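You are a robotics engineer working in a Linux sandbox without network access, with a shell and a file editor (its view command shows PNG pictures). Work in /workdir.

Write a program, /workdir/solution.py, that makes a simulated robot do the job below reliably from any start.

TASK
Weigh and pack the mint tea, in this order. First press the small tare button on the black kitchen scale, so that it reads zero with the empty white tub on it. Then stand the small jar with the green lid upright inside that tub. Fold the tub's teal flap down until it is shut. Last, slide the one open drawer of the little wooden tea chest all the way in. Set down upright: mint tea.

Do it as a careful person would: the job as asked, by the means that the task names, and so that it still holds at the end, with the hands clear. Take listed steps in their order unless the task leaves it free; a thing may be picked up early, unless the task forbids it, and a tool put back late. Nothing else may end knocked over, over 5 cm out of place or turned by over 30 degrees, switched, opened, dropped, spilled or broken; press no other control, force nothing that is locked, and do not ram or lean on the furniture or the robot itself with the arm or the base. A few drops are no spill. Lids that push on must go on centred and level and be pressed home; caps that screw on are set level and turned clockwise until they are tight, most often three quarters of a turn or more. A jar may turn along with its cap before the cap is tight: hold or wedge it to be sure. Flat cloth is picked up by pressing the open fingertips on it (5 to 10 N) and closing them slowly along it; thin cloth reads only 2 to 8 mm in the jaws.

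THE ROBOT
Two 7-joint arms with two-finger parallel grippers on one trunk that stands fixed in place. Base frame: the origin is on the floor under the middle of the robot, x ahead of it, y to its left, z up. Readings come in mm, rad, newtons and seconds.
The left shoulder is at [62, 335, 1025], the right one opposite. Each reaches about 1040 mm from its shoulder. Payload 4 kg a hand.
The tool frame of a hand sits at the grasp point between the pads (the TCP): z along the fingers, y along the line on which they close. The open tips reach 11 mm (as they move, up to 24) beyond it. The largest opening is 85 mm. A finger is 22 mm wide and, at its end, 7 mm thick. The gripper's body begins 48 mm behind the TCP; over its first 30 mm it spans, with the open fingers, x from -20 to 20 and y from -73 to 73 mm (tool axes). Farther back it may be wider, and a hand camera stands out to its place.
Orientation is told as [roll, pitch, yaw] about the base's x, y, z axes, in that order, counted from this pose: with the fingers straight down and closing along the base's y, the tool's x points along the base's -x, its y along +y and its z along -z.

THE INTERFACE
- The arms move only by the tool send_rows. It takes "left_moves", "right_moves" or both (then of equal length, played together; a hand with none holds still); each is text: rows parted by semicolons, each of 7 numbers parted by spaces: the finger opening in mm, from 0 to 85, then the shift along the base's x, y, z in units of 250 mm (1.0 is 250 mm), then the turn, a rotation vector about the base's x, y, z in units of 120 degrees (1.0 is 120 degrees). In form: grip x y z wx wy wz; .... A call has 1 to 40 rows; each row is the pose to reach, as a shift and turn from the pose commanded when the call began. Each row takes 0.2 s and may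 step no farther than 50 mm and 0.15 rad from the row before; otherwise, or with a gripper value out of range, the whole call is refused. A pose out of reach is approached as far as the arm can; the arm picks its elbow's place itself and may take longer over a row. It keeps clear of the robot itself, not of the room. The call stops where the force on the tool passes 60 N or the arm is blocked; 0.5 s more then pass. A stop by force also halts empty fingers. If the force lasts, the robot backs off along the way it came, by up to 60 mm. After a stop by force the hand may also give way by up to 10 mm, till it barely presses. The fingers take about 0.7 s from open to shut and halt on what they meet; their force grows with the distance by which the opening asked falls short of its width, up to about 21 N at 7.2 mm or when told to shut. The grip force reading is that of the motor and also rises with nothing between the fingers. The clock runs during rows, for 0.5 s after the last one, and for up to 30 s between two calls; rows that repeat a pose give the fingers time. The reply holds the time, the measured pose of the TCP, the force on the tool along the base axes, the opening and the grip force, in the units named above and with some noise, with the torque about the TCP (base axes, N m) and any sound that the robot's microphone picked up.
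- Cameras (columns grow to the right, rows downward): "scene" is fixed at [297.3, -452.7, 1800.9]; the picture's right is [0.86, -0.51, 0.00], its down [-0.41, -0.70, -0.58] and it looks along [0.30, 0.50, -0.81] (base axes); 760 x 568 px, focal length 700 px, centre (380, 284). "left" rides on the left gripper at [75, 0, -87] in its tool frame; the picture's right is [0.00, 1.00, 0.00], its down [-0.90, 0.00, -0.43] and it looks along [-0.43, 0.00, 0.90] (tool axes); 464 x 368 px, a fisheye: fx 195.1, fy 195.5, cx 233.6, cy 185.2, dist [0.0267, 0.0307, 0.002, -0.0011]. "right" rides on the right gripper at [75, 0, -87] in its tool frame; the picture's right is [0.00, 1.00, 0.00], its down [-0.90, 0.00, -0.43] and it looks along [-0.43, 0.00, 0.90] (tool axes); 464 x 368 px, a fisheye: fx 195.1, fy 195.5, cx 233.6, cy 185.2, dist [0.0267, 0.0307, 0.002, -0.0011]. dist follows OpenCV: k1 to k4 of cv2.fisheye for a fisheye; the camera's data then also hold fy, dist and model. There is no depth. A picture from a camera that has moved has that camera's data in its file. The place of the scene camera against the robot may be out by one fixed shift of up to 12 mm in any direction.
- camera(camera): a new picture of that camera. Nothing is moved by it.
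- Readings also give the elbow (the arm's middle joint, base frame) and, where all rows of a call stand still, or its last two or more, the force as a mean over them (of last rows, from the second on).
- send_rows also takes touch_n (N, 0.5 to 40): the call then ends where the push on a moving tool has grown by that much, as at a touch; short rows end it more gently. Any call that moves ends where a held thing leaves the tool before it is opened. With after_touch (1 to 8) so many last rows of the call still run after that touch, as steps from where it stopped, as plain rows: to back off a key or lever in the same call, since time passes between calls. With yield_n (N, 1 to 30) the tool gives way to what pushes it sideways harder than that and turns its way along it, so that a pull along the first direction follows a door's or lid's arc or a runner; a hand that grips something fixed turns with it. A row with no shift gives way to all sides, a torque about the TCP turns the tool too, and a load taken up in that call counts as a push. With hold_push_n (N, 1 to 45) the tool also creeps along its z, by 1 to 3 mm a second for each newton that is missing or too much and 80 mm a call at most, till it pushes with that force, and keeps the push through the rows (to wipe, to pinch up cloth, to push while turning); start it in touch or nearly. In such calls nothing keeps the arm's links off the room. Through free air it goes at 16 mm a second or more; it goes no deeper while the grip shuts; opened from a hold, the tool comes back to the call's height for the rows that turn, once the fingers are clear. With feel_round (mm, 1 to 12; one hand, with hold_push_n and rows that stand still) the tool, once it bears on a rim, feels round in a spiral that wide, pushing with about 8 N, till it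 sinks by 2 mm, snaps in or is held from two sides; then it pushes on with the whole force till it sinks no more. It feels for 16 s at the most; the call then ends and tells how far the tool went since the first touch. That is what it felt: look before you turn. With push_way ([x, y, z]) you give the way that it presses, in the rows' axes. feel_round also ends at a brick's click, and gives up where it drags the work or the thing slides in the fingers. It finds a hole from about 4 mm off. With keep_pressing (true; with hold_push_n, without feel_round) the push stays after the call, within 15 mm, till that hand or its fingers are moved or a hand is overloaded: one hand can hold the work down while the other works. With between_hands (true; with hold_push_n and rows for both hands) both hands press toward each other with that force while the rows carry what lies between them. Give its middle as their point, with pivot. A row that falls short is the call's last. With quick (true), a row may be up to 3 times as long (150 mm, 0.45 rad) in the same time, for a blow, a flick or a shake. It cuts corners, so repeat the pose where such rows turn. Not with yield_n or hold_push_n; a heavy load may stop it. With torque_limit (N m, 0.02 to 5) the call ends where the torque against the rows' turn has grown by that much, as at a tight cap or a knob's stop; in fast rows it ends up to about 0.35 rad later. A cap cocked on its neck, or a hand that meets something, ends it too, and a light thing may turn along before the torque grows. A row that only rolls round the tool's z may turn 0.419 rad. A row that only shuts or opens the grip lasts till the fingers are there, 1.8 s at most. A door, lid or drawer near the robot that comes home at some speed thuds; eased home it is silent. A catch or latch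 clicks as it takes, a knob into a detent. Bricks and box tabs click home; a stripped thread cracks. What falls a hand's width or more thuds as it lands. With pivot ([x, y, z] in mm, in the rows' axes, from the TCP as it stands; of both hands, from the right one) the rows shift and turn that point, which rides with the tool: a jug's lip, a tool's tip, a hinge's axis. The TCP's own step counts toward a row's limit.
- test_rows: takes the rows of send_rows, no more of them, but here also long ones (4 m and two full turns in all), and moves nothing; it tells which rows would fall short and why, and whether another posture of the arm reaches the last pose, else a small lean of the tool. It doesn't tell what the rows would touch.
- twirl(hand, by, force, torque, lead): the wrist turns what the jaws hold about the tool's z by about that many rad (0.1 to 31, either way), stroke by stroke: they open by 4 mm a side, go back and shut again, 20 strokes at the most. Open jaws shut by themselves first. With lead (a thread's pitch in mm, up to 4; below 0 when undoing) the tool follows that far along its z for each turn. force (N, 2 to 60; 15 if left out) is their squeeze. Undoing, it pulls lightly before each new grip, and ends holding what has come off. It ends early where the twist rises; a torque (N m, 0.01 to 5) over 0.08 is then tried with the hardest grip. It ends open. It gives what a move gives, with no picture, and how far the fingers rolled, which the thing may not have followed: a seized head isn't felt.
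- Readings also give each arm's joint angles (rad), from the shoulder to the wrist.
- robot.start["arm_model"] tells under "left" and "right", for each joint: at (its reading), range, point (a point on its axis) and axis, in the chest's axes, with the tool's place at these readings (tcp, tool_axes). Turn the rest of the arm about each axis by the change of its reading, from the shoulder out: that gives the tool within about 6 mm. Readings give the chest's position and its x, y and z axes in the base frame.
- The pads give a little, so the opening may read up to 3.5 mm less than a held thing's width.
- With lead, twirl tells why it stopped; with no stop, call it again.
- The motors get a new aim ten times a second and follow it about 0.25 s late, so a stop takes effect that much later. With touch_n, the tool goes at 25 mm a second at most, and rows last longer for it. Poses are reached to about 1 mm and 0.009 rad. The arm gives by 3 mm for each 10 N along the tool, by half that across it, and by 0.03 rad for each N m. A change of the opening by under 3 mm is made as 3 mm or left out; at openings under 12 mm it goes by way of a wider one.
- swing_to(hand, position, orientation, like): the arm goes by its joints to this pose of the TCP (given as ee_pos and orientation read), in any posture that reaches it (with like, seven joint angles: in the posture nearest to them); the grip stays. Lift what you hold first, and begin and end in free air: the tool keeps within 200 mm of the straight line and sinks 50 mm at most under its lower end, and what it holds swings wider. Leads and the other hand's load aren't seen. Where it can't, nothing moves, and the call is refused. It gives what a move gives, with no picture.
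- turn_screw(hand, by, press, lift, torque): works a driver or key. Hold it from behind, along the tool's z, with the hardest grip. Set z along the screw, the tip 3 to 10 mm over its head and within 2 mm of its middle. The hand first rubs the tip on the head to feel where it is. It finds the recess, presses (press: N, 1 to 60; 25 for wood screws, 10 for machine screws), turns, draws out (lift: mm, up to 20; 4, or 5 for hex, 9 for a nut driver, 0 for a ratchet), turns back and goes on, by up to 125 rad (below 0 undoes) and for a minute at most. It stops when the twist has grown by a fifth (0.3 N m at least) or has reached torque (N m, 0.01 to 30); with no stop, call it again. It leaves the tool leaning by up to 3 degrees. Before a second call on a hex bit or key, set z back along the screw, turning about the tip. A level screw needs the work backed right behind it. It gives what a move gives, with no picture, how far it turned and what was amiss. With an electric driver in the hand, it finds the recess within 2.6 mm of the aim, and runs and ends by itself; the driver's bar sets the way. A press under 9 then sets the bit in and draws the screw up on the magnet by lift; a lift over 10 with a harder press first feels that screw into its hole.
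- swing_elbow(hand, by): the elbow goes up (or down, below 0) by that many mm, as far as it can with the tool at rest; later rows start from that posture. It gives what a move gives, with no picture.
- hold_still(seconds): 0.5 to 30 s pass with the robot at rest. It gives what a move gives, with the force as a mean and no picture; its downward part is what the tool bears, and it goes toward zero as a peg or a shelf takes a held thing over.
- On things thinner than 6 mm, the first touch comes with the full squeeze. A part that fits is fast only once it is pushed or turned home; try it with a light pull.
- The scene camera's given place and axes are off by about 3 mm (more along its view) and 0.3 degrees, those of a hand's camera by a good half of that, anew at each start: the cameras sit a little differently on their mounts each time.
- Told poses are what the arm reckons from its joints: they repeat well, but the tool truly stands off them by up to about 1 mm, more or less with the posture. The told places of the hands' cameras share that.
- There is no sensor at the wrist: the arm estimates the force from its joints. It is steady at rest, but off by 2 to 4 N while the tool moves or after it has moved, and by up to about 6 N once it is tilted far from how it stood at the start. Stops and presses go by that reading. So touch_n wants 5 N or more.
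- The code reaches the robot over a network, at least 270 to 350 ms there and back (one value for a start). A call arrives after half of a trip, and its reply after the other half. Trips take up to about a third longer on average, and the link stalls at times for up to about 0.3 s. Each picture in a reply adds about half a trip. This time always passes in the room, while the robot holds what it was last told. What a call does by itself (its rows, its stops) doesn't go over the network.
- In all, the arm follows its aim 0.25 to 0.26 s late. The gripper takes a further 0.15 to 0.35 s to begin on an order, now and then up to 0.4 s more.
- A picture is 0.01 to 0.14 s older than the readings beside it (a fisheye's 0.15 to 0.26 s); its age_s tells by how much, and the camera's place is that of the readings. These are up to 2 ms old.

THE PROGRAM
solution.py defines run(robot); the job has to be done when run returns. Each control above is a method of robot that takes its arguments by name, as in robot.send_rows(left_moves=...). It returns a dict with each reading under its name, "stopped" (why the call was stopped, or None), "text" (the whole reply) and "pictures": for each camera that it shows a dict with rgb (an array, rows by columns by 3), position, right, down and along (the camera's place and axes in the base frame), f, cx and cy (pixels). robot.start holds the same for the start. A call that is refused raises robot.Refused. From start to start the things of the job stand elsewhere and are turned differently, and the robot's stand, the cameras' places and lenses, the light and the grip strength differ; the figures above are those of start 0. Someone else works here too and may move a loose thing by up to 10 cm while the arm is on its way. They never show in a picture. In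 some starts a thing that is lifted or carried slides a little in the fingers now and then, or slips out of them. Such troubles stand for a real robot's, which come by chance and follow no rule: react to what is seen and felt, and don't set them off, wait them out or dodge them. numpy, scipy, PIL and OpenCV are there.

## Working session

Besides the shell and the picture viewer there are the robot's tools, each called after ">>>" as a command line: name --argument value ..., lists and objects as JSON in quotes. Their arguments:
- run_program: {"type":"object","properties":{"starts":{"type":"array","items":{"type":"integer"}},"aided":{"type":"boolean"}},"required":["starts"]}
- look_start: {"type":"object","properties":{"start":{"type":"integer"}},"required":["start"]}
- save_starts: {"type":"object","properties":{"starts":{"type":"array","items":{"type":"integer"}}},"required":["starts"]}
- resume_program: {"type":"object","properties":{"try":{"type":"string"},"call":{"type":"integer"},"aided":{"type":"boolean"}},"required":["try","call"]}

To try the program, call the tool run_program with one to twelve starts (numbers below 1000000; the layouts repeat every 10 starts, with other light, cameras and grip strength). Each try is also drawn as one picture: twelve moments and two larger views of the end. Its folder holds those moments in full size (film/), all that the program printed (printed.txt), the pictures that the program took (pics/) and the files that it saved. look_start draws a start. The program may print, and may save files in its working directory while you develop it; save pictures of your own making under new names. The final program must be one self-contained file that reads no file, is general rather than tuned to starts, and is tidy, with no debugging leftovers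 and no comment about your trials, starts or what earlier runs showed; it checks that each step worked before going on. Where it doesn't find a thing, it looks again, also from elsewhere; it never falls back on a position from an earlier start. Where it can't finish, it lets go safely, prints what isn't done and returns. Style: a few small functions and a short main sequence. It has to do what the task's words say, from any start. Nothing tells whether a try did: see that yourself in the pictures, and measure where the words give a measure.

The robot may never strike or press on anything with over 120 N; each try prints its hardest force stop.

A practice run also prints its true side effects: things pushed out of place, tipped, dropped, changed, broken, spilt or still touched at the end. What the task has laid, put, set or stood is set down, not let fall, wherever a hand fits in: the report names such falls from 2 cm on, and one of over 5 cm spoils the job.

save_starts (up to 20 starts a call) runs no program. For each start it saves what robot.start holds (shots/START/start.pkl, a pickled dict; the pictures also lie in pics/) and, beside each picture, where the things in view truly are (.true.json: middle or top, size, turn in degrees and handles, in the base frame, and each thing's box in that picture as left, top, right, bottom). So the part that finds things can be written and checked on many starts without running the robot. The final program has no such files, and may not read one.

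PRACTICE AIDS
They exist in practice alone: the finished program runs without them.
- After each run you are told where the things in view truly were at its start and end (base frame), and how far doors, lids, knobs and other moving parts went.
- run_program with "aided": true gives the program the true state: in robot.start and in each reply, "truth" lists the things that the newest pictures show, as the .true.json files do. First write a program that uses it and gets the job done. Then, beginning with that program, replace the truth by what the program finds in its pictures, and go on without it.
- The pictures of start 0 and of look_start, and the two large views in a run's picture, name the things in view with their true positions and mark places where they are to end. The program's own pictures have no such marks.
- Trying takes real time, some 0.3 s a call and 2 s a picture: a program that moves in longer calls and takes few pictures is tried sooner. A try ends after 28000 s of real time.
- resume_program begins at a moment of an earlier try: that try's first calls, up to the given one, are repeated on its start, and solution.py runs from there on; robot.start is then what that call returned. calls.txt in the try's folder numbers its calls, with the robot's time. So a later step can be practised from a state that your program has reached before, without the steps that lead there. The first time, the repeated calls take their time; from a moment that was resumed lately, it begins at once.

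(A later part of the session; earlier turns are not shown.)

```bash
cd /workdir/dev; ls -la; wc -l part_vision.py part_job.py; cat part_vision.py
```

```text
total 120
drwxr-xr-x 2 agent agent  4096 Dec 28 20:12 .
drwxr-xr-x 8 agent agent  4096 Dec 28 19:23 ..
-rw-r--r-- 1 agent agent   599 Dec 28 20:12 a.py
-rw-r--r-- 1 agent agent  3144 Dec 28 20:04 common.py
-rw-r--r-- 1 agent agent   211 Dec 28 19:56 ev.sh
-rw-r--r-- 1 agent agent  3510 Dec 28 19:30 lib1.py
-rw-r--r-- 1 agent agent 35823 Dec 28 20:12 main.py
-rw-r--r-- 1 agent agent  4319 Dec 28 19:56 main1.py
-rw-r--r-- 1 agent agent   417 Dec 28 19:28 mont.py
-rw-r--r-- 1 agent agent 23625 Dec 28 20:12 part_job.py
-rw-r--r-- 1 agent agent 12198 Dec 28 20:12 part_vision.py
-rw-r--r-- 1 agent agent  1649 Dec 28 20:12 spy.py
-rw-r--r-- 1 agent agent   643 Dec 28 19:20 tr.py
-rw-r--r-- 1 agent agent  3422 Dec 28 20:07 vis.py
  271 part_vision.py
  503 part_job.py
  774 total
"""Weigh and pack the mint tea: tare the scale, stand the jar in the tub, shut the flap, shut the drawer.

Lengths are in mm and angles in degrees, in the base frame. The hands work leaning, with their
cameras on top, which extends their reach and puts each camera straight above its fingertips.
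"""
from collections import namedtuple
from functools import lru_cache
from itertools import combinations, product

import cv2
import numpy as np
from scipy.optimize import least_squares
from scipy.spatial.transform import Rotation

UP = np.array([0.0, 0.0, 1.0])
HUES = {"red": 356, "orange": 26, "yellow": 48, "green": 100, "teal": 178, "purple": 260}

# The build of the things. The tub's frame lies in the middle of its underside, with y toward
# the hinge; the chest's lies on the worktop under the middle knobs, with x into the chest.
SCALE_HEIGHT, BUTTON_HEIGHT, BUTTON_FROM_DISPLAY = 18, 3, 55
TUB_FLOOR, HINGE, FLAP_OPEN = 3, np.array([0.0, 45.0, 63.0]), 105
JAR_HEIGHT, JAR_WIDTH, LID_RADIUS, LID_HEIGHT = 52, 48, 21, 9
KNOBS = {"orange": (102, 114), "teal": (0, 114), "purple": (-102, 114),
         "red": (102, 31), "green": (0, 31), "yellow": (-102, 31)}
KNOB_FACE, DRAWER_SHUT = 8, 2.5
USUAL_WORKTOP = 900  # only starts the fit that measures the height

# The robot: the wrist's distance from the TCP and, at most, from the shoulder; openings; and
# the middle and the two edges of the shut fingertips in the tool's frame.
WRIST, REACH = 310, 718
WIDE, READY, LOOSE = 85, 68, 55
FINGERTIP, LOWER_EDGE, UPPER_EDGE = (0, 0, 24), (-8, 0, 24), (9, 0, 24)


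class Failed(Exception):
    """A step of the job cannot be done."""


class Frame(namedtuple("Frame", "origin yaw")):
    """The place of a thing that stands level."""

    def world(self, points):
        return self.origin + turn("z", self.yaw).apply(points)

    def local(self, points):
        return turn("z", -self.yaw).apply(points - self.origin)


def turn(axes, degrees):
    return Rotation.from_euler(axes, degrees, degrees=True)


def unit(v):
    return v / np.linalg.norm(v, axis=-1, keepdims=True)


def bearing(v):
    return np.degrees(np.arctan2(v[1], v[0]))


def wrap(degrees):
    return (degrees + 180) % 360 - 180


def apart(a, b):
    """The level distance between two points."""
    return np.linalg.norm((a - b)[:2])


# ---------------------------------------------------------------- pictures


class Picture:
    """A white-balanced picture with its camera's geometry."""

    def __init__(self, data):
        self.eye = np.array(data["position"], float)
        self.axes = np.array([data["right"], data["down"], data["along"]], float)
        self.focal = np.array([data["f"], data.get("fy", data["f"])])
        self.centre = np.array([data["cx"], data["cy"]]) - 0.5
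        self.dist = data.get("dist")
        sample = data["rgb"].reshape(-1, 3)[::7].astype(float)
        bright = sample.max(1)
        grey = sample[(bright >= np.percentile(bright, 55)) & (np.ptp(sample, axis=1) < 0.3 * bright)]
        self.rgb = (data["rgb"] * 0.7 / np.median(grey, 0)).astype(np.float32)
        self.hsv = cv2.cvtColor(cv2.GaussianBlur(self.rgb, (0, 0), 0.7), cv2.COLOR_RGB2HSV)

    def lens(self, angle):
        if self.dist is None:
            return np.tan(np.minimum(angle, 1.5))
        return angle * np.polyval([*self.dist[::-1], 1], angle**2)

    def pixels(self, points):
        q = (points - self.eye) @ self.axes.T
        r = np.linalg.norm(q[..., :2], axis=-1, keepdims=True) + 1e-9
        return self.centre + self.focal * q[..., :2] / r * self.lens(np.arctan2(r, q[..., 2:]))

    def rays(self, pixels):
        q = (pixels - self.centre) / self.focal
        r = np.linalg.norm(q, axis=-1, keepdims=True) + 1e-9
        table = np.linspace(0, 1.5, 1500)
        angle = np.interp(r, self.lens(table), table)
        return np.concatenate([q / r * np.sin(angle), np.cos(angle)], -1) @ self.axes

    def at_height(self, rays, z):
        return self.eye + rays * (z - self.eye[2]) / np.minimum(rays[..., 2:], -1e-3)

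    def from_above(self, frame, half_x, half_y, step=1.0):
        """The picture redrawn on a frame's level plane, and the point that each pixel shows."""
        x, y = np.meshgrid(np.arange(-half_x, half_x + step, step), np.arange(-half_y, half_y + step, step))
        points = frame.world(np.c_[x.ravel(), y.ravel(), 0 * x.ravel()]).reshape(*x.shape, 3)
        return cv2.remap(self.rgb, self.pixels(points).astype(np.float32), None, cv2.INTER_LINEAR), points

    def blobs(self, colour, z, smallest, largest):
        """The patches of a colour that would be of this size at height z, largest first."""
        mask = coloured(self.hsv, colour).astype(np.uint8)
        contours, _ = cv2.findContours(mask, cv2.RETR_EXTERNAL, cv2.CHAIN_APPROX_NONE)
        found = []
        for contour in sorted(contours, key=cv2.contourArea, reverse=True):
            rays = self.rays(contour[:, 0])
            middle = self.at_height(unit(rays.mean(0)), z)
            spread = np.linalg.norm(rays - rays.mean(0), axis=1).max() + 0.5 / self.focal[0]
            if len(rays) >= 5 and smallest < 2 * spread * np.linalg.norm(middle - self.eye) < largest:
                found.append(Blob(self, rays, middle))
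        return found


class Blob(namedtuple("Blob", "picture outline middle")):
    """A patch of colour: the rays to its outline, and where its middle lies."""

    def misfit(self, solid):
        """How many pixels each point of the outline lies outside that of a convex solid."""
        ahead = unit(self.outline.mean(0))
        across = unit(np.cross(ahead, self.picture.axes[1]))
        plane = np.array([across, np.cross(ahead, across)]).T
        outline, corners = (d @ plane / np.maximum(d @ ahead, 1e-3)[:, None]
                            for d in (self.outline, solid - self.picture.eye))
        hull = corners[cv2.convexHull(corners.astype(np.float32), returnPoints=False)[:, 0]]
        outward = unit(np.roll(hull, -1, 0) - hull) @ [[0, -1], [1, 0]]
        return (outline @ outward.T - (hull * outward).sum(1)).max(1) * self.picture.focal[0] + 0.5


def coloured(hsv, colour):
    width = 25 if colour in ("green", "teal", "purple") else 10
    return (abs(wrap(hsv[..., 0] - HUES[colour])) < width) & (hsv[..., 1] > 0.33) & (hsv[..., 2] > 0.15)


def fit(blobs, solid, guesses, free):
    """Vary the free numbers of each guess till solid(numbers) matches the blobs.

    Gives the best numbers, and the share of the outlines that they explain.
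    """
    def refined(guess):
        numbers = np.array(guess, float)

        def misfit(values):
            numbers[free] = values
            return np.concatenate([blob.misfit(solid(numbers)) for blob in blobs])

        result = least_squares(misfit, numbers[free], loss="cauchy", f_scale=1.5, max_nfev=60)
        numbers[free] = result.x
        return result.cost, numbers, np.mean(abs(result.fun) < 2)

    return min(map(refined, guesses), key=lambda result: result[0])[1:]


# ---------------------------------------------------------------- finding the things


def flap_points(tub, angle, points):
    """Points of the flap (along the hinge, out from it, off its outer side) at an opening angle."""
    return tub.world(HINGE + turn("x", -angle).apply(np.array(points) * [1, -1, 1]))


def find_tub(pictures, z, yaws, angles=(FLAP_OPEN,)):
    """The tub's frame and its flap's angle, from the flap's outline; None if it is not seen.

    Two pictures or more also measure z, the height it stands at. One angle is taken as known.
    """
    slab = list(product((-56, 56), (0, 99.5), (-1.5, 1.5)))
    blobs = [blob for picture in pictures for blob in picture.blobs("teal", z + 95, 70, 260)[:1]]
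    if len(blobs) < min(len(pictures), 2):
        return None
    guesses = []
    for yaw, angle in product(yaws, angles):
        middle = flap_points(Frame(z * UP, yaw), angle, [0, 50, 0])
        seen = blobs[0].picture.at_height(blobs[0].outline.mean(0), middle[2])
        guesses.append([*(seen - middle)[:2], z, yaw, angle])
    free = [True, True, len(pictures) > 1, True, len(angles) > 1]
    x, explained = fit(blobs, lambda x: flap_points(Frame(x[:3], x[3]), x[4], slab), guesses, free)
    return (Frame(x[:3], wrap(x[3])), x[4]) if explained > 0.6 else None


def find_display(picture, tub):
    """The frame of the scale's display, with x along its text and y toward the tub."""
    view, _ = picture.from_above(tub, 200, 200)
    light = cv2.GaussianBlur(view[..., 1], (0, 0), 1)
    for level in (0.35, 0.28, 0.45):
        for contour in cv2.findContours((light > level).astype(np.uint8), cv2.RETR_LIST, cv2.CHAIN_APPROX_NONE)[0]:
            box = cv2.boxPoints(cv2.minAreaRect(contour))
            short, long = sorted(np.diff(box[:3], axis=0), key=np.linalg.norm)
            if abs(np.linalg.norm(long) - 60) < 7 and abs(np.linalg.norm(short) - 24) < 6:
                middle = tub.world([*box.mean(0) - 200, 0])
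                yaw = tub.yaw + bearing(long)
                return Frame(middle, yaw if Frame(middle, yaw).local(tub.origin)[1] > 0 else yaw + 180)
    return None


def find_button(picture, display):
    """The top of the tare button: the white T to the right of the display."""
    view, points = picture.from_above(Frame(display.world([BUTTON_FROM_DISPLAY, 0, BUTTON_HEIGHT]), display.yaw), 13, 13)
    light = view.mean(-1)
    letter = light > (light.max() + np.median(light)) / 2
    if light.max() < np.median(light) + 0.1 or letter.mean() > 0.25:
        return None
    return (points[letter].min(0) + points[letter].max(0)) / 2


def reads_zero(picture, display):
    """Whether the display shows just one digit before its unit, and that digit is a ring."""
    light = picture.from_above(display, 28, 9, 0.5)[0].mean(-1)
    paper = np.percentile(light, 80)
    ink = np.clip((paper - light) / (paper - light.min()), 0, 1)
    inked = np.flatnonzero(ink.max(0) > 0.5)
    if not 22 < (inked[-1] - inked[0]) / 2 < 36:
        return False
    digit = ink[:, inked[0]:inked[0] + 21]
    rows = np.flatnonzero(digit.max(1) > 0.5)
    waist = digit[int(rows.mean()) - 3:int(rows.mean()) + 4].max(0)
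    return waist[7:14].min() < 0.6 * min(waist[:7].max(), waist[14:].max())


def find_lid(picture, near, within):
    """The middle of the top of the upright jar's lid, seen from above; near tells its rough place."""
    ring = turn("z", np.arange(0, 360, 10)).apply([LID_RADIUS, 0, 0])
    solid = np.vstack([ring, ring - LID_HEIGHT * UP])
    for blob in picture.blobs("green", near[2], 30, 65):
        if apart(blob.middle, near) < within:
            top, explained = fit([blob], lambda x: solid + x, [blob.middle], [True] * 3)
            if explained > 0.8 and abs(top[2] - near[2]) < 30:
                return top
    return None


def find_chest(pictures, worktop):
    """The chest's frame from the knobs of its shut drawers, and how far out each other knob stands."""
    seen = {colour: [blob.middle for picture in pictures for blob in picture.blobs(colour, worktop + z, 9, 32)]
            for colour, (y, z) in KNOBS.items()}

    def matches(chest, reach):
        """Each knob that is seen on its drawer's line, at most this far out."""
        found = {}
        for colour, (y, z) in KNOBS.items():
            for point in seen[colour]:
                x, side = chest.local(point)[:2] - [0, y]
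                if -reach < x < 9 and abs(side) < 9:
                    found.setdefault(colour, point)
        return found

    def through(knobs):
        ys = np.array([KNOBS[colour][0] for colour in knobs])
        left, origin = np.polyfit(ys, np.array(list(knobs.values())), 1)
        return Frame(np.array([*origin[:2], worktop]), bearing(left) - 90)

    pairs = [{a: p, b: q} for a, b in combinations(KNOBS, 2) if KNOBS[a][0] != KNOBS[b][0]
             for p, q in product(seen[a], seen[b]) if abs(apart(p, q) - abs(KNOBS[a][0] - KNOBS[b][0])) < 10]
    shut = max((matches(through(pair), 9) for pair in pairs), key=len, default={})
    if len(shut) < 3:
        return None
    chest = through(shut)
    return chest, {colour: -chest.local(point)[0] for colour, point in matches(chest, 150).items()}
```

```bash
cd /workdir/dev; cat part_job.py
```

```text
# ---------------------------------------------------------------- the arms


class Pose(namedtuple("Pose", "at heading tilt")):
    """A hand's pose: its fingers lean from straight down by tilt, toward heading."""

    @property
    def rotation(self):
        return turn("xyz", [180, -self.tilt, self.heading])

    def moved(self, by):
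        return self._replace(at=self.at + by)

    def level(self, z):
        return self.moved((z - self.at[2]) * UP)

    def with_tip(self, tip):
        """The pose that has this point of the tool where this pose has its TCP."""
        return self.moved(-self.rotation.apply(tip))


class Arm:
    def __init__(self, robot, side):
        self.robot, self.side, self.sign = robot, side, 1 if side == "left" else -1
        self.shoulder = np.add(robot.start["arm_model"][side]["point"][1], robot.start["chest position"])
        self.grip = WIDE
        self.clicked = False
        self.read(robot.start)

    def read(self, reply):
        self.rotation = Rotation.from_euler("xyz", reply[f"{self.side}_orientation"]) * turn("y", 180)
        self.gap = reply[f"{self.side}_finger_gap"]
        self.force = np.array(reply[f"{self.side}_wrist_force"])
        self.clicked |= "click" in reply["text"]
        _, pitch, yaw = self.rotation.as_euler("xyz", degrees=True)
        self.pose = Pose(np.array(reply[f"{self.side}_ee_pos"]), self.heading(yaw), -pitch)

    def heading(self, degrees):
        """The same heading, within the range of this arm's wrist."""
        return wrap(degrees + 20 * self.sign) - 20 * self.sign

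    def wrist(self, pose):
        return pose.at - pose.rotation.apply([0, 0, WRIST]) - self.shoulder

    def reaches(self, pose):
        return np.linalg.norm(self.wrist(pose)) <= REACH

    def within_reach(self, pose):
        """The pose, drawn level toward the shoulder as far as is needed."""
        wrist = self.wrist(pose)
        allowed = np.sqrt(max(REACH**2 - wrist[2]**2, 0))
        return pose.moved(wrist * [1, 1, 0] * min(allowed / np.linalg.norm(wrist[:2]) - 1, 0))

    def send(self, *poses, step, grip=None, **options):
        """Move through the poses in rows of this length; tells whether the arm was stopped."""
        self.grip = self.grip if grip is None else grip
        way = []
        for a, b in zip((self.pose, *poses), poses):
            turned = abs(b.heading - a.heading) + abs(b.tilt - a.tilt)
            count = int(np.ceil(max(1, np.linalg.norm(b.at - a.at) / step, turned / 4.2)))
            way += [self.within_reach(Pose(*(p + (q - p) * (k + 1) / count for p, q in zip(a, b))))
                    for k in range(count)]
        for first in range(0, len(way), 40):
            rows = [[self.grip, *(pose.at - self.pose.at) / 250,
                     *(pose.rotation * self.rotation.inv()).as_rotvec(degrees=True) / 120]
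                    for pose in way[first:first + 40]]
            text = "; ".join(" ".join(f"{value:.5f}" for value in row) for row in rows)
            reply = self.robot.send_rows(**{f"{self.side}_moves": text}, **options)
            self.read(reply)
            if reply["stopped"]:
                return True
        return False

    def move(self, *poses, step=30, grip=None):
        """Move through free air."""
        if self.send(*poses, step=step, grip=grip):
            raise Failed(f"the {self.side} arm was stopped on its way")

    def feel(self, pose, force=6, step=2):
        """Move slowly till the hand touches something; tells whether it did."""
        return self.send(pose, step=step, touch_n=force)

        self.send(self.pose, step=1, grip=opening)

    def look(self):
        reply = self.robot.camera(camera=self.side)
        self.read(reply)
        return Picture(reply["pictures"][self.side])


# ---------------------------------------------------------------- keeping clear


@lru_cache
def hand_points(gap):
    """Points all over the hand at this opening, in the tool's frame."""
    tip, pad = np.sqrt(57.5**2 - (gap / 2 - 5.5)**2) - 33, gap / 2
    finger = [((-11, 11), (pad, pad + 7), (tip - 22, tip)),
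              ((-11, 11), (pad, pad + 13), (tip - 38, tip - 22)),
              ((-19.5, 19.5), (pad + 2, pad + 14), (tip - 51, tip - 39)),
              ((-13.5, 13.5), (pad + 14, pad + 31), (tip - 57, tip - 43))]
    other_finger = [(x, np.negative(y), z) for x, y, z in finger]
    body = [((-20, 20), (-68, 68), (-90, -48)), ((-42, 42), (-42, 42), (-200, -80)),
            ((-66, -40), (-26, 26), (-127, -83))]
    cameras = [((55, 100), (-22, 22), (-120, -78)), ((40, 88), (-46, 46), (-180, -135))]
    return np.array([point for box in finger + other_finger + body + cameras
                     for point in product(*(np.linspace(a, b, min(6, 2 + int(abs(b - a) / 7))) for a, b in box))])


def clearance(points, boxes):
    """The least distance of the points from the boxes (frame, low corner, high corner); below 0 inside."""
    least = np.inf
    for frame, low, high in boxes:
        local = frame.local(points)
        outside = np.maximum(low - local, local - high)
        least = min(least, np.min(np.linalg.norm(np.maximum(outside, 0), axis=1) + np.minimum(outside.max(1), 0)))
    return least


def tub_boxes(tub, flap_open=True):
    walls = [((-55, -42.5, 0), (-52, 42.5, 60)), ((52, -42.5, 0), (55, 42.5, 60)),
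             ((-55, -42.5, 0), (55, -39.5, 60)), ((-55, 39.5, 0), (55, 42.5, 60))]
    flap = [((-56, 43, 60), (56, 55, 95)), ((-56, 51, 90), (56, 65, 130)), ((-56, 60, 125), (56, 73, 160))]
    return [(tub, *box) for box in (walls + flap if flap_open else [((-56, -55, 0), (56, 45, 65))])]


def chest_boxes(chest, knobs):
    boxes = [((-10, -158, 0), (190, 158, 185))]
    for colour, out in knobs.items():
        y, z = KNOBS[colour]
        boxes += [((-out - 9, y - 9, 0), (0, y + 9, z + 9)), ((-out + 10, y - 49, 0), (0, y + 49, z + 50))] * (out > 10)
    return [(chest, *box) for box in boxes]


def clutter_boxes(picture, worktop):
    """Room for the coloured jars and cups that stand about."""
    return [(Frame(blob.middle, 0), (-28, -28, -60), (28, 28, 35)) for colour in ("orange", "purple", "yellow")
            for blob in picture.blobs(colour, worktop + 60, 35, 110) if apart(blob.middle, picture.eye) < 300]


def plan_hold(arm, at, tilt, gap, boxes, enough):
    """The best pose at this tilt to take or leave the jar at a point, as (score, clearance, pose)."""
    jar = turn("z", np.arange(0, 360, 30)).apply([JAR_WIDTH / 2, 0, -JAR_HEIGHT])
    plans = [(-np.inf, -np.inf, None)]
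    for heading in range(-120, 121, 10):
        pose = Pose(at, heading, tilt)
        if arm.reaches(pose.moved(25 * UP)):
            hand = pose.rotation.apply(hand_points(gap))
            lifts = [arm.within_reach(pose.moved(rise * UP)).at for rise in (30, 65, 110, 150, 190)]
            room = clearance(np.vstack([at + hand, *(lift + np.vstack([hand, jar]) for lift in lifts)]), boxes)
            plans.append((20 * min(room / enough, 1) - abs(heading) / 30, room, pose))
    return max(plans, key=lambda plan: plan[0])


def plan_transfer(arm, lid, goal, boxes):
    """The poses to take the jar with its lid at one point and leave it at another; None if there are none.

    Both have the same tilt, so that the jar stays upright. A deep, upright grip is preferred.
    """
    plans = []
    for tilt, depth in product(range(20, 50, 5), (-2, 3)):
        take, take_room, take_pose = plan_hold(arm, lid - depth * UP, tilt, READY, boxes, 18)
        leave, leave_room, leave_pose = plan_hold(arm, goal - depth * UP, tilt, LOOSE, boxes, 7)
        if take_room > 5 and leave_room > 2:
            plans.append((take + leave + depth / 2 - tilt / 8, take_pose, leave_pose))
    return max(plans, key=lambda plan: plan[0])[1:] if plans else None


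def plan_push(arms, points, headings, tilts, boxes):
    """The arm, heading and tilt with which shut fingertips best reach all these points."""
    hand = hand_points(0)
    hand = hand[hand[:, 2] < -20]
    plans = []
    for arm, (rank, heading), tilt in product(arms, enumerate(headings), tilts):
        poses = [Pose(point, arm.heading(heading), tilt).with_tip(FINGERTIP) for point in points]
        if all(arm.reaches(pose.moved(10 * UP)) for pose in poses) and abs(poses[0].heading) <= 120:
            room = min(clearance(pose.at + pose.rotation.apply(hand), boxes) for pose in poses)
            plans.append((min(room, 20) - tilt / 5 - rank / 2, arm, poses[0].heading, tilt))
    if not plans:
        raise Failed("it is out of reach")
    return max(plans, key=lambda plan: plan[0])[1:]


# ---------------------------------------------------------------- the job


class Job:
    """The two arms, where the things were last seen, and the steps. Each step may be tried anew."""

    def __init__(self, robot):
        self.robot = robot
        self.arms = self.left, self.right = Arm(robot, "left"), Arm(robot, "right")
        self.high = self.left.pose.at[2]
        self.tub = self.display = self.chest = self.knobs = self.jar = self.taken_at = None

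    @property
    def worktop(self):
        return self.tub.origin[2] - SCALE_HEIGHT

    def boxes(self):
        scale = (self.display, (-85, -24, -SCALE_HEIGHT), (85, 196, 0))
        return tub_boxes(self.tub) + chest_boxes(self.chest, self.knobs) + [scale]

    def in_tub(self, point):
        return np.all(abs(self.tub.local(point)[:2]) < [50, 38])

    def standing_at(self, point):
        """Where the lid's top is when the jar stands at this spot: in the tub, on the scale or on the worktop."""
        on_scale = np.all(abs(self.display.local(point)[:2] - [0, 86]) < [85, 110])
        base = SCALE_HEIGHT + TUB_FLOOR if self.in_tub(point) else SCALE_HEIGHT if on_scale else 0
        return np.array([*point[:2], self.worktop + base + JAR_HEIGHT])

    # Getting about

    def travel(self, arm, pose, grip=None):
        """Go up, over everything and down to a pose, with the other arm out of the way."""
        for other in self.arms:
            if other is not arm and other.sign * other.pose.at[1] < 330:
                self.rest(other)
        arm.move(arm.pose.level(self.high), pose.level(self.high), pose, grip=grip)

    def rest(self, arm):
        y = 500 if arm is self.left else -350
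        arm.move(arm.pose.level(self.high), Pose(np.array([390, y, self.high]), 0, 25))

    def look_down(self, arm, at):
        """A picture from above a point, or from as near as the arm gets."""
        self.travel(arm, Pose(at, bearing(at - arm.shoulder) / 2, 32).level(self.high))
        if arm.gap < WIDE - 5:
            arm.set_grip(WIDE)
        return arm.look()

    def overviews(self):
        """Sets of pictures of the whole worktop, each set from other places."""
        for left_y, right_y, heading in ((400, -150, 20), (170, -380, 15), (560, 80, 5)):
            places = [(self.left, left_y), (self.right, right_y)]
            for arm, y in sorted(places, key=lambda place: -place[0].sign * place[1]):
                arm.move(arm.pose.level(self.high), Pose(np.array([440, y, self.high]), -arm.sign * heading, 42))
            yield [self.right.look(), self.left.look(), Picture(self.robot.camera(camera="scene")["pictures"]["scene"])]

    def see_tub(self, arm, angles=(FLAP_OPEN,)):
        """Find the tub anew from above; gives its flap's angle."""
        for offset in ([-40, -40, 0], [-110, -80, 0], [-60, 40, 0]):
            found = find_tub([self.look_down(arm, self.tub.world(offset))], self.tub.origin[2], [self.tub.yaw], angles)
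            if found:
                self.tub = found[0]
                return found[1]
        raise Failed("the tub is not to be seen")

    # The steps

    def survey(self):
        for pictures in self.overviews():
            found = find_tub(pictures, USUAL_WORKTOP, range(0, 360, 60))
            if not found:
                continue
            self.tub = found[0]
            self.high = self.worktop + 270
            pictures[2:] = [self.look_down(self.right, self.tub.world([-70, -40, 0]))]
            found = find_tub(pictures[::-1], self.tub.origin[2], [self.tub.yaw])
            if not found:
                continue
            self.tub = found[0]
            self.display, chest = find_display(pictures[2], self.tub), find_chest(pictures, self.worktop)
            if self.display and chest:
                self.chest, self.knobs = chest
                self.jar = next(iter(self.green_spots(pictures)), None)
                return
        raise Failed("the tub, the scale or the chest is not to be seen")

    def see_display(self, picture):
        self.display = find_display(picture, self.tub)
        if not self.display:
            raise Failed("the scale's display is not to be seen")

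    def tare(self):
        arm = self.right
        if not self.display:
            self.see_tub(arm)
            self.see_display(self.look_down(arm, self.tub.world([-110, -20, 0])))
        button = self.display.world([BUTTON_FROM_DISPLAY, 0, BUTTON_HEIGHT])
        arm, *lean = plan_push([arm], [button], (20, 0, 40, -20, 60), (25, 30, 35, 40, 45), self.boxes())
        above = Pose(button + 70 * UP, *lean).with_tip(LOWER_EDGE)
        self.travel(arm, above, grip=WIDE)
        picture = arm.look()
        self.see_display(picture)
        seen = find_button(picture, self.display)
        if seen is None or apart(seen, button) > 15:
            raise Failed("the tare button is not where it was")
        press = Pose(seen, *lean).with_tip(LOWER_EDGE)
        arm.move(press.moved(15 * UP), step=12, grip=0)
        arm.feel(press.moved(-7 * UP))
        arm.move(press.moved(70 * UP))
        for _ in range(2):
            self.robot.hold_still(seconds=1.5)
            if reads_zero(arm.look(), self.display):
                return
        raise Failed("the scale does not read zero")

    def green_spots(self, pictures):
        """Green patches of the jar's size, nearest to the work first."""
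        work = (self.tub.origin + self.chest.origin) / 2 if self.jar is None else self.jar
        spots = [blob.middle for picture in pictures for blob in picture.blobs("green", self.worktop + 45, 32, 80)]
        return sorted((spot for spot in spots if apart(spot, work) < 550), key=lambda spot: apart(spot, work))

    def jar_spots(self):
        """Places to look for the jar: where it was, in the tub, then wherever something green shows."""
        if self.jar is not None:
            yield self.jar
        for pictures in self.overviews():
            spots = self.green_spots(pictures)
            yield from [spot for k, spot in enumerate(spots) if all(apart(spot, s) > 70 for s in spots[:k])][:2]
            yield self.tub.origin

    def see_jar(self):
        """Find the standing jar from above; gives the boxes of what stands round it."""
        for spot in self.jar_spots():
            picture = self.look_down(self.right, spot)
            lid = find_lid(picture, self.standing_at(spot), 160)
            if lid is not None:
                self.jar = self.standing_at(lid)
                return self.boxes() + clutter_boxes(picture, self.worktop)
        raise Failed("no upright jar is to be seen")

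    def take_jar(self, arm, pose):
        """Grip the jar, looking again on the way down in case it has been moved."""
        self.travel(arm, pose.moved(70 * UP), grip=READY)
        lid = find_lid(arm.look(), self.jar, 15)
        if lid is None:
            raise Failed("the jar is not where it was")
        pose = pose._replace(at=np.array([*lid[:2], pose.at[2]]))
        arm.move(pose.moved(35 * UP), step=12)
        if arm.feel(pose, force=8, step=5) or find_lid(arm.look(), pose.at, 8) is None:
            raise Failed("the jar is not between the fingers")
        self.taken_at = arm, pose
        arm.set_grip(0)
        self.held_jar(arm)

    def held_jar(self, arm):
        """The level offset of the held jar from the TCP."""
        lid = find_lid(arm.look(), arm.pose.at, 25)
        if abs(arm.gap - JAR_WIDTH) > 8:
            self.jar, self.taken_at = arm.pose.at, None
            arm.set_grip(READY)
            self.robot.hold_still(seconds=2)
            raise Failed("the jar slipped from the fingers")
        return 0 * UP if lid is None else (lid - arm.pose.at) * [1, 1, 0]

    def carry(self, arm, *poses):
        """Move with the jar; gives its offset from the TCP at the end."""
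        stopped = arm.send(*poses, step=20)
        offset = self.held_jar(arm)
        if stopped:
            raise Failed("the arm was stopped with the jar in hand")
        return offset

    def leave_jar(self, arm, pose):
        """Lower the jar from just above a pose till it stands, let go and draw the hand up."""
        touched = arm.feel(pose.moved(25 * UP), step=5) or arm.feel(pose.moved(-8 * UP))
        self.held_jar(arm)
        if touched and arm.pose.at[2] > pose.at[2] + 25:
            raise Failed("the jar met something on its way down")
        self.jar, self.taken_at = arm.pose.at, None
        arm.set_grip(LOOSE)
        arm.move(arm.pose.moved(60 * UP), step=12)

    def hand_over(self, boxes):
        """Let the left hand stand the jar on a free spot between the things, where the right gets at it."""
        corner = self.display.origin
        spots = [self.standing_at(corner + a * (self.jar - corner) + b * (self.chest.origin - corner))
                 for a, b in product(np.arange(0.1, 0.9, 0.1), np.arange(0.1, 0.9, 0.1)) if a + b < 1]
        spots.sort(key=lambda spot: apart(spot, self.right.shoulder) / 3 - min(clearance([spot - 40 * UP], boxes), 110))
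        for spot in spots[:4]:
            plan = plan_transfer(self.left, self.jar, spot, boxes)
            if plan and plan_transfer(self.right, spot, self.standing_at(self.tub.origin), boxes):
                take, leave = plan
                self.take_jar(self.left, take)
                self.carry(self.left, take.level(self.high), leave.level(self.high), leave.moved(40 * UP))
                return self.leave_jar(self.left, leave)
        raise Failed("neither hand can get at the jar")

    def pack_jar(self):
        arm = self.right
        for _ in range(3):
            boxes = self.see_jar()
            if self.in_tub(self.jar):
                return
            goal = self.standing_at(self.tub.origin)
            plan = plan_transfer(arm, self.jar, goal, boxes)
            if not plan:
                self.hand_over(boxes)
                continue
            take, leave = plan
            self.take_jar(arm, take)
            self.carry(arm, take.level(self.high), leave.level(self.high))
            found = find_tub([arm.look()], self.tub.origin[2], [self.tub.yaw])
            if not found or apart(found[0].origin, self.tub.origin) > 12:
                self.put_back()
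                self.see_tub(arm)
                continue
            leave = leave.moved(found[0].origin - self.tub.origin)
            self.tub = found[0]
            leave = leave.moved(-self.carry(arm, leave.moved(75 * UP)))
            self.carry(arm, leave.moved(68 * UP))
            self.leave_jar(arm, leave)
        raise Failed("the jar does not stand in the tub")

    def shut_flap(self):
        def behind(angle):
            return flap_points(self.tub, angle, [0, 84 if angle < 60 else 88, 9])

        angle = self.see_tub(self.right, (FLAP_OPEN, 50, 0))
        start = behind(angle + 3) + turn("z", self.tub.yaw).apply([0, 22 * (angle > 80), 0])
        start[2] = max(start[2], behind(min(angle + 3, 90))[2])
        sweep = [start] + [behind(a) for a in np.arange(min(angle, 100), 12, -6)]
        seat = flap_points(self.tub, 0, [0, 83, 1.5])
        headings = [self.tub.yaw + along - side * np.cos(np.radians(along)) for side in (0, 15, -15, 30, -30)
                    for along in (0, 180)]
        arm, *lean = plan_push(self.arms, [start + 30 * UP, seat], headings, range(25, 55, 5),
                               chest_boxes(self.chest, self.knobs))
        sweep = [Pose(point, *lean).with_tip(FINGERTIP) for point in sweep]
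        seat = Pose(seat, *lean).with_tip(LOWER_EDGE)
        self.travel(arm, sweep[0].moved(35 * UP), grip=0)
        arm.clicked = False
        arm.move(*sweep, seat.moved(16 * UP), step=8)
        arm.feel(seat.moved(-3 * UP), force=5)
        for _ in range(25):
            if arm.clicked or arm.force[2] > 38:
                break
            arm.send(arm.pose.moved(-2 * UP), step=1)
        shut = arm.clicked or arm.pose.at[2] < seat.at[2] + 0.5
        arm.move(arm.pose.moved(60 * UP), step=15)
        if self.see_tub(arm, (0, 50, FLAP_OPEN)) > 8 or not shut:
            raise Failed("the flap has not caught")

    def see_chest(self, arm, pose):
        """Find the chest anew from a pose; gives the colour of the knob that stands out most."""
        self.travel(arm, pose, grip=WIDE)
        found = find_chest([arm.look()], self.worktop)
        if not found:
            raise Failed("the chest's knobs are not to be seen")
        self.chest, self.knobs = found
        return max(self.knobs, key=self.knobs.get)

    def shut_drawer(self):
        def knob(out):
            return self.chest.world([-out - KNOB_FACE, *KNOBS[colour]])

        arm = self.left
        colour = self.see_chest(arm, Pose(self.chest.world([-200, 20, 140]), self.chest.yaw - 15, 52))
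        if self.knobs[colour] < DRAWER_SHUT and len(self.knobs) == len(KNOBS):
            return
        out = self.knobs[colour]
        headings = self.chest.yaw + np.array([0, -15, 15, -30, 30])
        arm, *lean = plan_push(self.arms, [knob(out + 25), knob(out / 2), knob(0)], headings, (50, 55, 60),
                               tub_boxes(self.tub, flap_open=False) + chest_boxes(self.chest, {}))
        start, near, home = (Pose(knob(x), *lean).with_tip(UPPER_EDGE) for x in (out + 25, 10, -8))
        if arm is self.left:
            arm.move(start, grip=0)
        else:
            self.travel(arm, start, grip=0)
        arm.feel(near, force=20, step=5)
        arm.feel(home, step=0.8)
        arm.move(near.moved(turn("z", self.chest.yaw).apply([-25, 0, 0])), step=10)
        arm.move(Pose(self.chest.world([-110, KNOBS[colour][0], KNOBS[colour][1] + 70]), *lean))
        found = find_chest([arm.look()], self.worktop)
        if not found or found[1].get(colour, np.inf) > DRAWER_SHUT:
            raise Failed("the drawer still stands out")

    def put_back(self):
        """Stand a jar that is still in the hand where it was taken from."""
        if self.taken_at:
            arm, pose = self.taken_at
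            self.carry(arm, arm.pose.level(self.high), pose.level(self.high), pose.moved(40 * UP))
            self.leave_jar(arm, pose)

    def attempt(self, step, tries):
        for _ in range(tries):
            try:
                self.put_back()
                step()
                return True
            except (Failed, self.robot.Refused) as trouble:
                print(f"{step.__name__}: {trouble}")
        return False

    def withdraw(self):
        for arm in self.arms:
            self.rest(arm)


def run(robot):
    job = Job(robot)
    steps = [("find the things", job.survey, 2), ("tare the scale", job.tare, 4),
             ("stand the jar in the tub", job.pack_jar, 6), ("shut the flap", job.shut_flap, 3),
             ("shut the drawer", job.shut_drawer, 4)]
    while steps and job.attempt(*steps[0][1:]):
        steps.pop(0)
    job.attempt(job.withdraw, 3)
    print("Not done: " + ", ".join(step[0] for step in steps) if steps else "All done.")
```

```bash
cd /workdir/dev; cat spy.py common.py mont.py ev.sh; ls ../runs
```

```text
# ======== development only: logs every call
import time as _time
_run = run
class _Spy:
    def __init__(s, robot): s._r, s.start, s.Refused, s.n = robot, robot.start, robot.Refused, 0
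    def __getattr__(s, name):
        def call(**kw):
            import sys
            f = sys._getframe(1); chain = []
            while f and f.f_code.co_name not in ('attempt', 'run'): chain.append(f.f_code.co_name); f = f.f_back
            r = (_hook(s, name, kw, chain) if '_hook' in globals() else None) or getattr(s._r, name)(**kw); s.n += 1
            side = 'left' if 'left_moves' in kw or kw.get('camera') == 'left' else 'right'
            extra = [l[:60] for l in r['text'].split('\n') if l.startswith(('heard', 'stopped', 'row')) or 'short' in l]
            T = {t['name'].split()[-1]: t for t in r.get('truth', []) if 'top' not in t and t['name'].startswith(('mint', 'dummy'))}
            tr = ' '.join(f"{k}:{[int(x) for x in t['centre']]}{t.get('now', t.get('tilt'))}" for k, t in T.items()) if name == 'camera' else ''
            h = Rotation.from_euler('xyz', r[side + '_orientation']) * turn('y', 180); e = h.as_euler('xyz', degrees=True)
            _log(s.n, r['time'], '<'.join(c for c in chain if c not in ('send', 'call')), side[0], r[side + '_ee_pos'], f'h{e[2]:.0f} t{-e[1]:.0f}', 'F', r[side + '_wrist_force'], 'g', r[side + '_finger_gap'], extra or '', tr)
            return r
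        return call
def _log(*a): open('log.txt', 'a').write(' '.join(str(x) for x in a).replace(', ', ',') + '\n')
def run(robot):
    global print
    import builtins
    def print(*a): builtins.print(*a); _log('PRINT', *a)
    _run(_Spy(robot))
import numpy as np, pickle, json, cv2
from PIL import Image
def load(s): return pickle.load(open(f'/workdir/shots/{s}/start.pkl','rb'))
def truth(s):
    out={}
    for c in ('scene','left','right'):
        for t in json.load(open(f'/workdir/shots/{s}/pics/000_{c}.true.json'))['things']:
            if 'top' in t: continue
            out.setdefault(t['name'].replace('kitchen scale tare ','').replace('kitchen ','').replace('dummy keeper ','').replace('mint tea ',''),t)
    return out
def proj(p,P):
    P=np.atleast_2d(P)-np.array(p['position']); q=P@np.array([p['right'],p['down'],p['along']]).T
    if 'dist' in p:
        r=np.hypot(q[:,0],q[:,1]); t=np.arctan2(r,q[:,2]); k=p['dist']
        td=t*(1+k[0]*t**2+k[1]*t**4+k[2]*t**6+k[3]*t**8); s=td/np.maximum(r,1e-9)
        return np.c_[p['cx']+p['f']*s*q[:,0],p['cy']+p['fy']*s*q[:,1]]
    return np.c_[p['cx']+p['f']*q[:,0]/q[:,2],p['cy']+p['f']*q[:,1]/q[:,2]]
def rays(p,uv):
    uv=np.atleast_2d(np.array(uv,float))
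    x=(uv[:,0]-p['cx'])/p['f']; y=(uv[:,1]-p['cy'])/p.get('fy',p['f'])
    if 'dist' in p:
        td=np.hypot(x,y); t=td.copy(); k=p['dist']
        for _ in range(30): t=td/(1+k[0]*t**2+k[1]*t**4+k[2]*t**6+k[3]*t**8)
        s=np.sin(t)/np.maximum(td,1e-9); d=np.c_[x*s,y*s,np.cos(t)]
    else:
        d=np.c_[x,y,np.ones(len(x))]; d/=np.linalg.norm(d,axis=1)[:,None]
    return d@np.array([p['right'],p['down'],p['along']])
def onplane(p,uv,val,ax=2):
    d=rays(p,uv); o=np.array(p['position']); return o+d*((val-o[ax])/d[:,ax])[:,None]
def ortho(p,o,u,v,w,h,res=1.0):
    """picture resampled on the plane o + a*u + b*v"""
    a,b=np.meshgrid(np.arange(0,w,res),np.arange(0,h,res))
    P=np.array(o)+a.reshape(-1,1)*np.array(u)+b.reshape(-1,1)*np.array(v)
    uv=proj(p,P).astype(np.float32).reshape(*a.shape,2)
    return cv2.remap(p['rgb'],uv[...,0],uv[...,1],cv2.INTER_CUBIC)
def loadpic(path):
    p=json.load(open(path.replace('.png','.json'))); p['rgb']=np.array(Image.open(path).convert('RGB')); return p
def grid(ims,n):
    h=max(i.shape[0] for i in ims); w=max(i.shape[1] for i in ims)
    out=np.zeros((h*((len(ims)+n-1)//n),w*n,3),np.uint8)
    for k,i in enumerate(ims): out[(k//n)*h:(k//n)*h+i.shape[0],(k%n)*w:(k%n)*w+i.shape[1]]=i
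    return out
import glob,os
def short(n): return n.replace('kitchen scale tare ','').replace('kitchen ','').replace('dummy keeper ','').replace('mint tea ','')
def pictruth(path):
    f=path.replace('.png','.true.json')
    return {short(t['name']):t for t in json.load(open(f))['things'] if 'top' not in t} if os.path.exists(f) else {}
def layout(s):
    T=truth(s%10); b=np.array(T['button']['handles'][0],float)
    return dict(button=b,tub=b+[104,55,-3],jar=np.array(T['jar']['centre'],float)+[0,0,26],knob=np.array(T['drawer']['handles'][0],float))
def runpics(run):
    for d in sorted(glob.glob(f'/workdir/runs/{run}_start*')):
        yield int(d.split('start')[-1]),sorted(glob.glob(d+'/pics/*.png'))
def balanced(rgb):
    px=rgb.reshape(-1,3)[::7].astype(float); v=px.max(1)
    g=px[(v>np.percentile(v,55))&(v<250)&(np.ptp(px,axis=1)<.3*v)]
    return (rgb*(.7/np.median(g,0))).astype(np.float32)
import sys,glob
from common import *
d=sys.argv[1]; n=int(sys.argv[2]); ims=[]
for a in sys.argv[3:]:
    f=glob.glob(f'/workdir/runs/{d}*/pics/{int(a):03d}_*.png')[0]
    im=np.array(Image.open(f).convert('RGB'))
    if im.shape[1]>464: im=cv2.resize(im,(464,347),interpolation=cv2.INTER_AREA)
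    cv2.putText(im,a,(4,16),0,.55,(255,255,0),1); ims.append(im)
Image.fromarray(grid(ims,n)).save('/workdir/view/a.png')
for d in /workdir/runs/$1_*; do echo "== $d"; grep -E "$2" $d/log.txt | sed "s/scale:[^]]*]0//; s/, /,/g; s/  */ /g; s/stopped in row \([0-9]*\) ([a-z]* hand): the force[^]]*/touch\1/" | cut -c1-${3:-150}; done
002_start0
003_start0
003_start3
004_start1
004_start2
004_start4
004_start5
004_start6
004_start7
004_start8
004_start9
005_start0
```

```bash
cd /workdir/dev; cat a.py; cat main1.py
```

```text
from common import *
import time
from main import *
np.set_printoptions(precision=1,suppress=True,linewidth=200)
class Rb: pass
for s in range(10):
    Y=layout(s); rb=Rb(); rb.start=load(s); J=Job(rb); J.tub=Frame(Y['tub'],0); J.display=Frame(Y['button']+[0,55,-3],270); J.chest=Frame(Y['knob']+[115,0,-31],0); J.knobs={'green':115}
    t=time.time(); p=plan_transfer(J.right,Y['jar'],J.standing_at(J.tub.origin),J.boxes()); t=time.time()-t
    print(s,round(t,1),p and [(q.at[2],q.heading,q.tilt,round(plan_hold(J.right,q.at,q.tilt,g,J.boxes(),e)[1],1)) for q,g,e in zip(p,(READY,LOOSE),(18,7))])
def run(robot):
    L,R=Arm(robot,'left'),Arm(robot,'right')
    T=things(robot.start)
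    def snap(c='right'):
        r=robot.camera(camera=c); things(r,T); log('      ',c[0],*[f"{k}:{[int(x) for x in T[k]['centre']]}{T[k].get('now',T[k].get('tilt'))}" for k in ('jar','lid','tub','scale','drawer') if k in T]); return r
    L.path([([350,300,1250],aim(0,0,60)),([380,480,1250],aim(0,10,130))])
    L.go([450,480,1250],aim(-20,35))
    R.path([([380,-200,1250],aim(0,0,-60)),([400,-200,1250],aim(0,10,-130))])
    R.go([440,-170,1250],aim(10,35)); snap()
    b=np.array(T['button']['handles'][0]); tub=b+[104,55,-3]
    R.go(tub+[-70,-30,200],aim(15,30)); snap(); snap('scene'); snap('left')
    Q=aim(20,25); z=Q.apply([0,0,1]); tip=Q.apply([-6,0,24])
    R.go(b+[0,0,70]-tip,Q); snap()
    R.go(b+[0,0,15]-tip,Q,grip=0)
    R.go(b+[0,0,-5]-tip,Q,step=2,touch_n=6,tag='tare')
    R.go(b+[0,0,70]-tip,Q,grip=0); snap()
    k=np.array(T['drawer']['handles'][0],float)
    R.go(R.pos*[1,1,0]+[0,0,1180],grip=85)
    for attempt in range(6):
        if T['jar']['tilt']>20: log('JAR LIES'); print('JAR LIES'); return
        j=np.array(T['jar']['centre'],float)+[0,0,26]
        tub=np.array(T['tub']['centre'],float)-[0,0,30] if 'tub' in T else tub
        goal=tub+[0,0,56]; obs=tub_boxes(tub,0)+chest_boxes(k,0); P1,P2=hand_points(75),hand_points(55); best=[]
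        for tilt in range(15,50,5):
            def top(p,P,cap):
                c=[(min(clearance(p+aim(h,tilt).apply(P),obs),cap)-cap+min(R.spare(p,aim(h,tilt)),40)/20,h) for h in range(-60,121,10) if R.spare(p,aim(h,tilt))>0 and R.spare(p+[0,0,60],aim(h,tilt))>-8]
                return max(c,default=(-99,0))
            a,c=top(j+[0,0,1],P1,20),top(goal,P2,6); best.append((a[0]+2*c[0]-tilt/10,tilt,a,c))
        _,tilt,(s1,h1),(s2,h2)=max(best); log('plan',tilt,h1,round(s1,1),h2,round(s2,1))
        Q=aim(h1,tilt)
        def inreach(p,Q):
            p=np.array(p,float)
            while R.spare(p,Q)<5: d=(R.shoulder-p)*[1,1,0]; p=p+5*d/np.linalg.norm(d)
            return p,Q
        R.path([inreach(R.pos*[1,1,0]+[0,0,1180],R.rot),inreach(j*[1,1,0]+[0,0,1180],Q)],grip=85); snap()
        R.path([inreach(j+[0,0,70],Q)],grip=75); snap()
        if np.linalg.norm(np.array(T['jar']['centre'])+[0,0,26]-j)>6: log('MOVED'); print('MOVED'); continue
        R.go(j+[0,0,1],Q,step=15); snap()
        if np.linalg.norm(np.array(T['jar']['centre'])+[0,0,26]-j)>6: log('MOVED late'); print('MOVED late'); R.go(j+[0,0,70]); continue
        R.go(R.pos,grip=0,tag='grip')
        Q2=aim(h2,tilt)
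        r=R.path([inreach(j+[0,0,60],Q),inreach(j+[0,0,200],Q),inreach(goal+[0,-30,180],Q2),inreach(goal+[0,0,75],Q2)],step=20,tag='carry'); snap()
        if not r['stopped']: r=R.go(goal+[0,0,15],step=12)
        if r['stopped'] or R.gap<40:
            log('SLIP'); print('SLIP at',R.pos-j); R.go(R.pos,grip=85); snap(); snap('scene'); snap('left'); continue
        break
    R.go(goal+[0,0,-6],step=2,touch_n=6,tag='place')
    R.go(R.pos,grip=55)
    R.path([inreach(R.pos+[0,0,60],R.rot),inreach(R.pos+[-10,-10,170],R.rot)],step=15); snap()
    tub=np.array(T['tub']['centre'],float)-[0,0,30]
    h=tub+[0,45,63]
    for tilt in (20,25,30,35,40,45):
        Q=aim(15,tilt); z=Q.apply([0,0,1])
        def arc(a,r=82,off=9):
            a=np.radians(a); return h+r*np.array([0,-np.cos(a),np.sin(a)])+off*np.array([0,np.sin(a),np.cos(a)])-24*z
        if R.spare(arc(118)+[0,0,45],Q)>5: break
    R.path([inreach(h+[0,0,160],Q),(arc(120)+[0,0,45],Q),(arc(120),Q)],grip=0)
    R.path([(arc(a),Q) for a in range(110,10,-5)],step=8,tag='flap')
    R.go(arc(0,off=-4),step=2,touch_n=5,tag='flap press')
    for f in (10,15,20,26,33,40):
        r=R.go(R.pos-[0,0,4+f*.4],step=1.5,touch_n=f,tag=f'flap press {f}')
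        if 'click' in r['text']: break
    R.go(R.pos+[0,0,100],grip=0); snap()
    R.go([430,-330,1250],aim(0,25),grip=85)
    Q=aim(-15,52); z=Q.apply([0,0,1]); tip=Q.apply([9,0,24])
    L.path([(k+[-170,50,220],aim(-15,40)),(k+[-80,0,100],Q)]); snap('left')
    k=np.array(T['drawer']['handles'][0],float)
    L.go(k+[-30,0,0]-tip,Q,grip=0)
    L.go(k+[95,0,0]-tip,Q,step=5,touch_n=25,tag='drawer')
    L.go(k+[113,0,0]-tip,Q,step=1.2,touch_n=6,tag='drawer')
    L.go(L.pos+[-60,0,60]); snap('left')
    L.go([450,400,1250],aim(-10,25))
```

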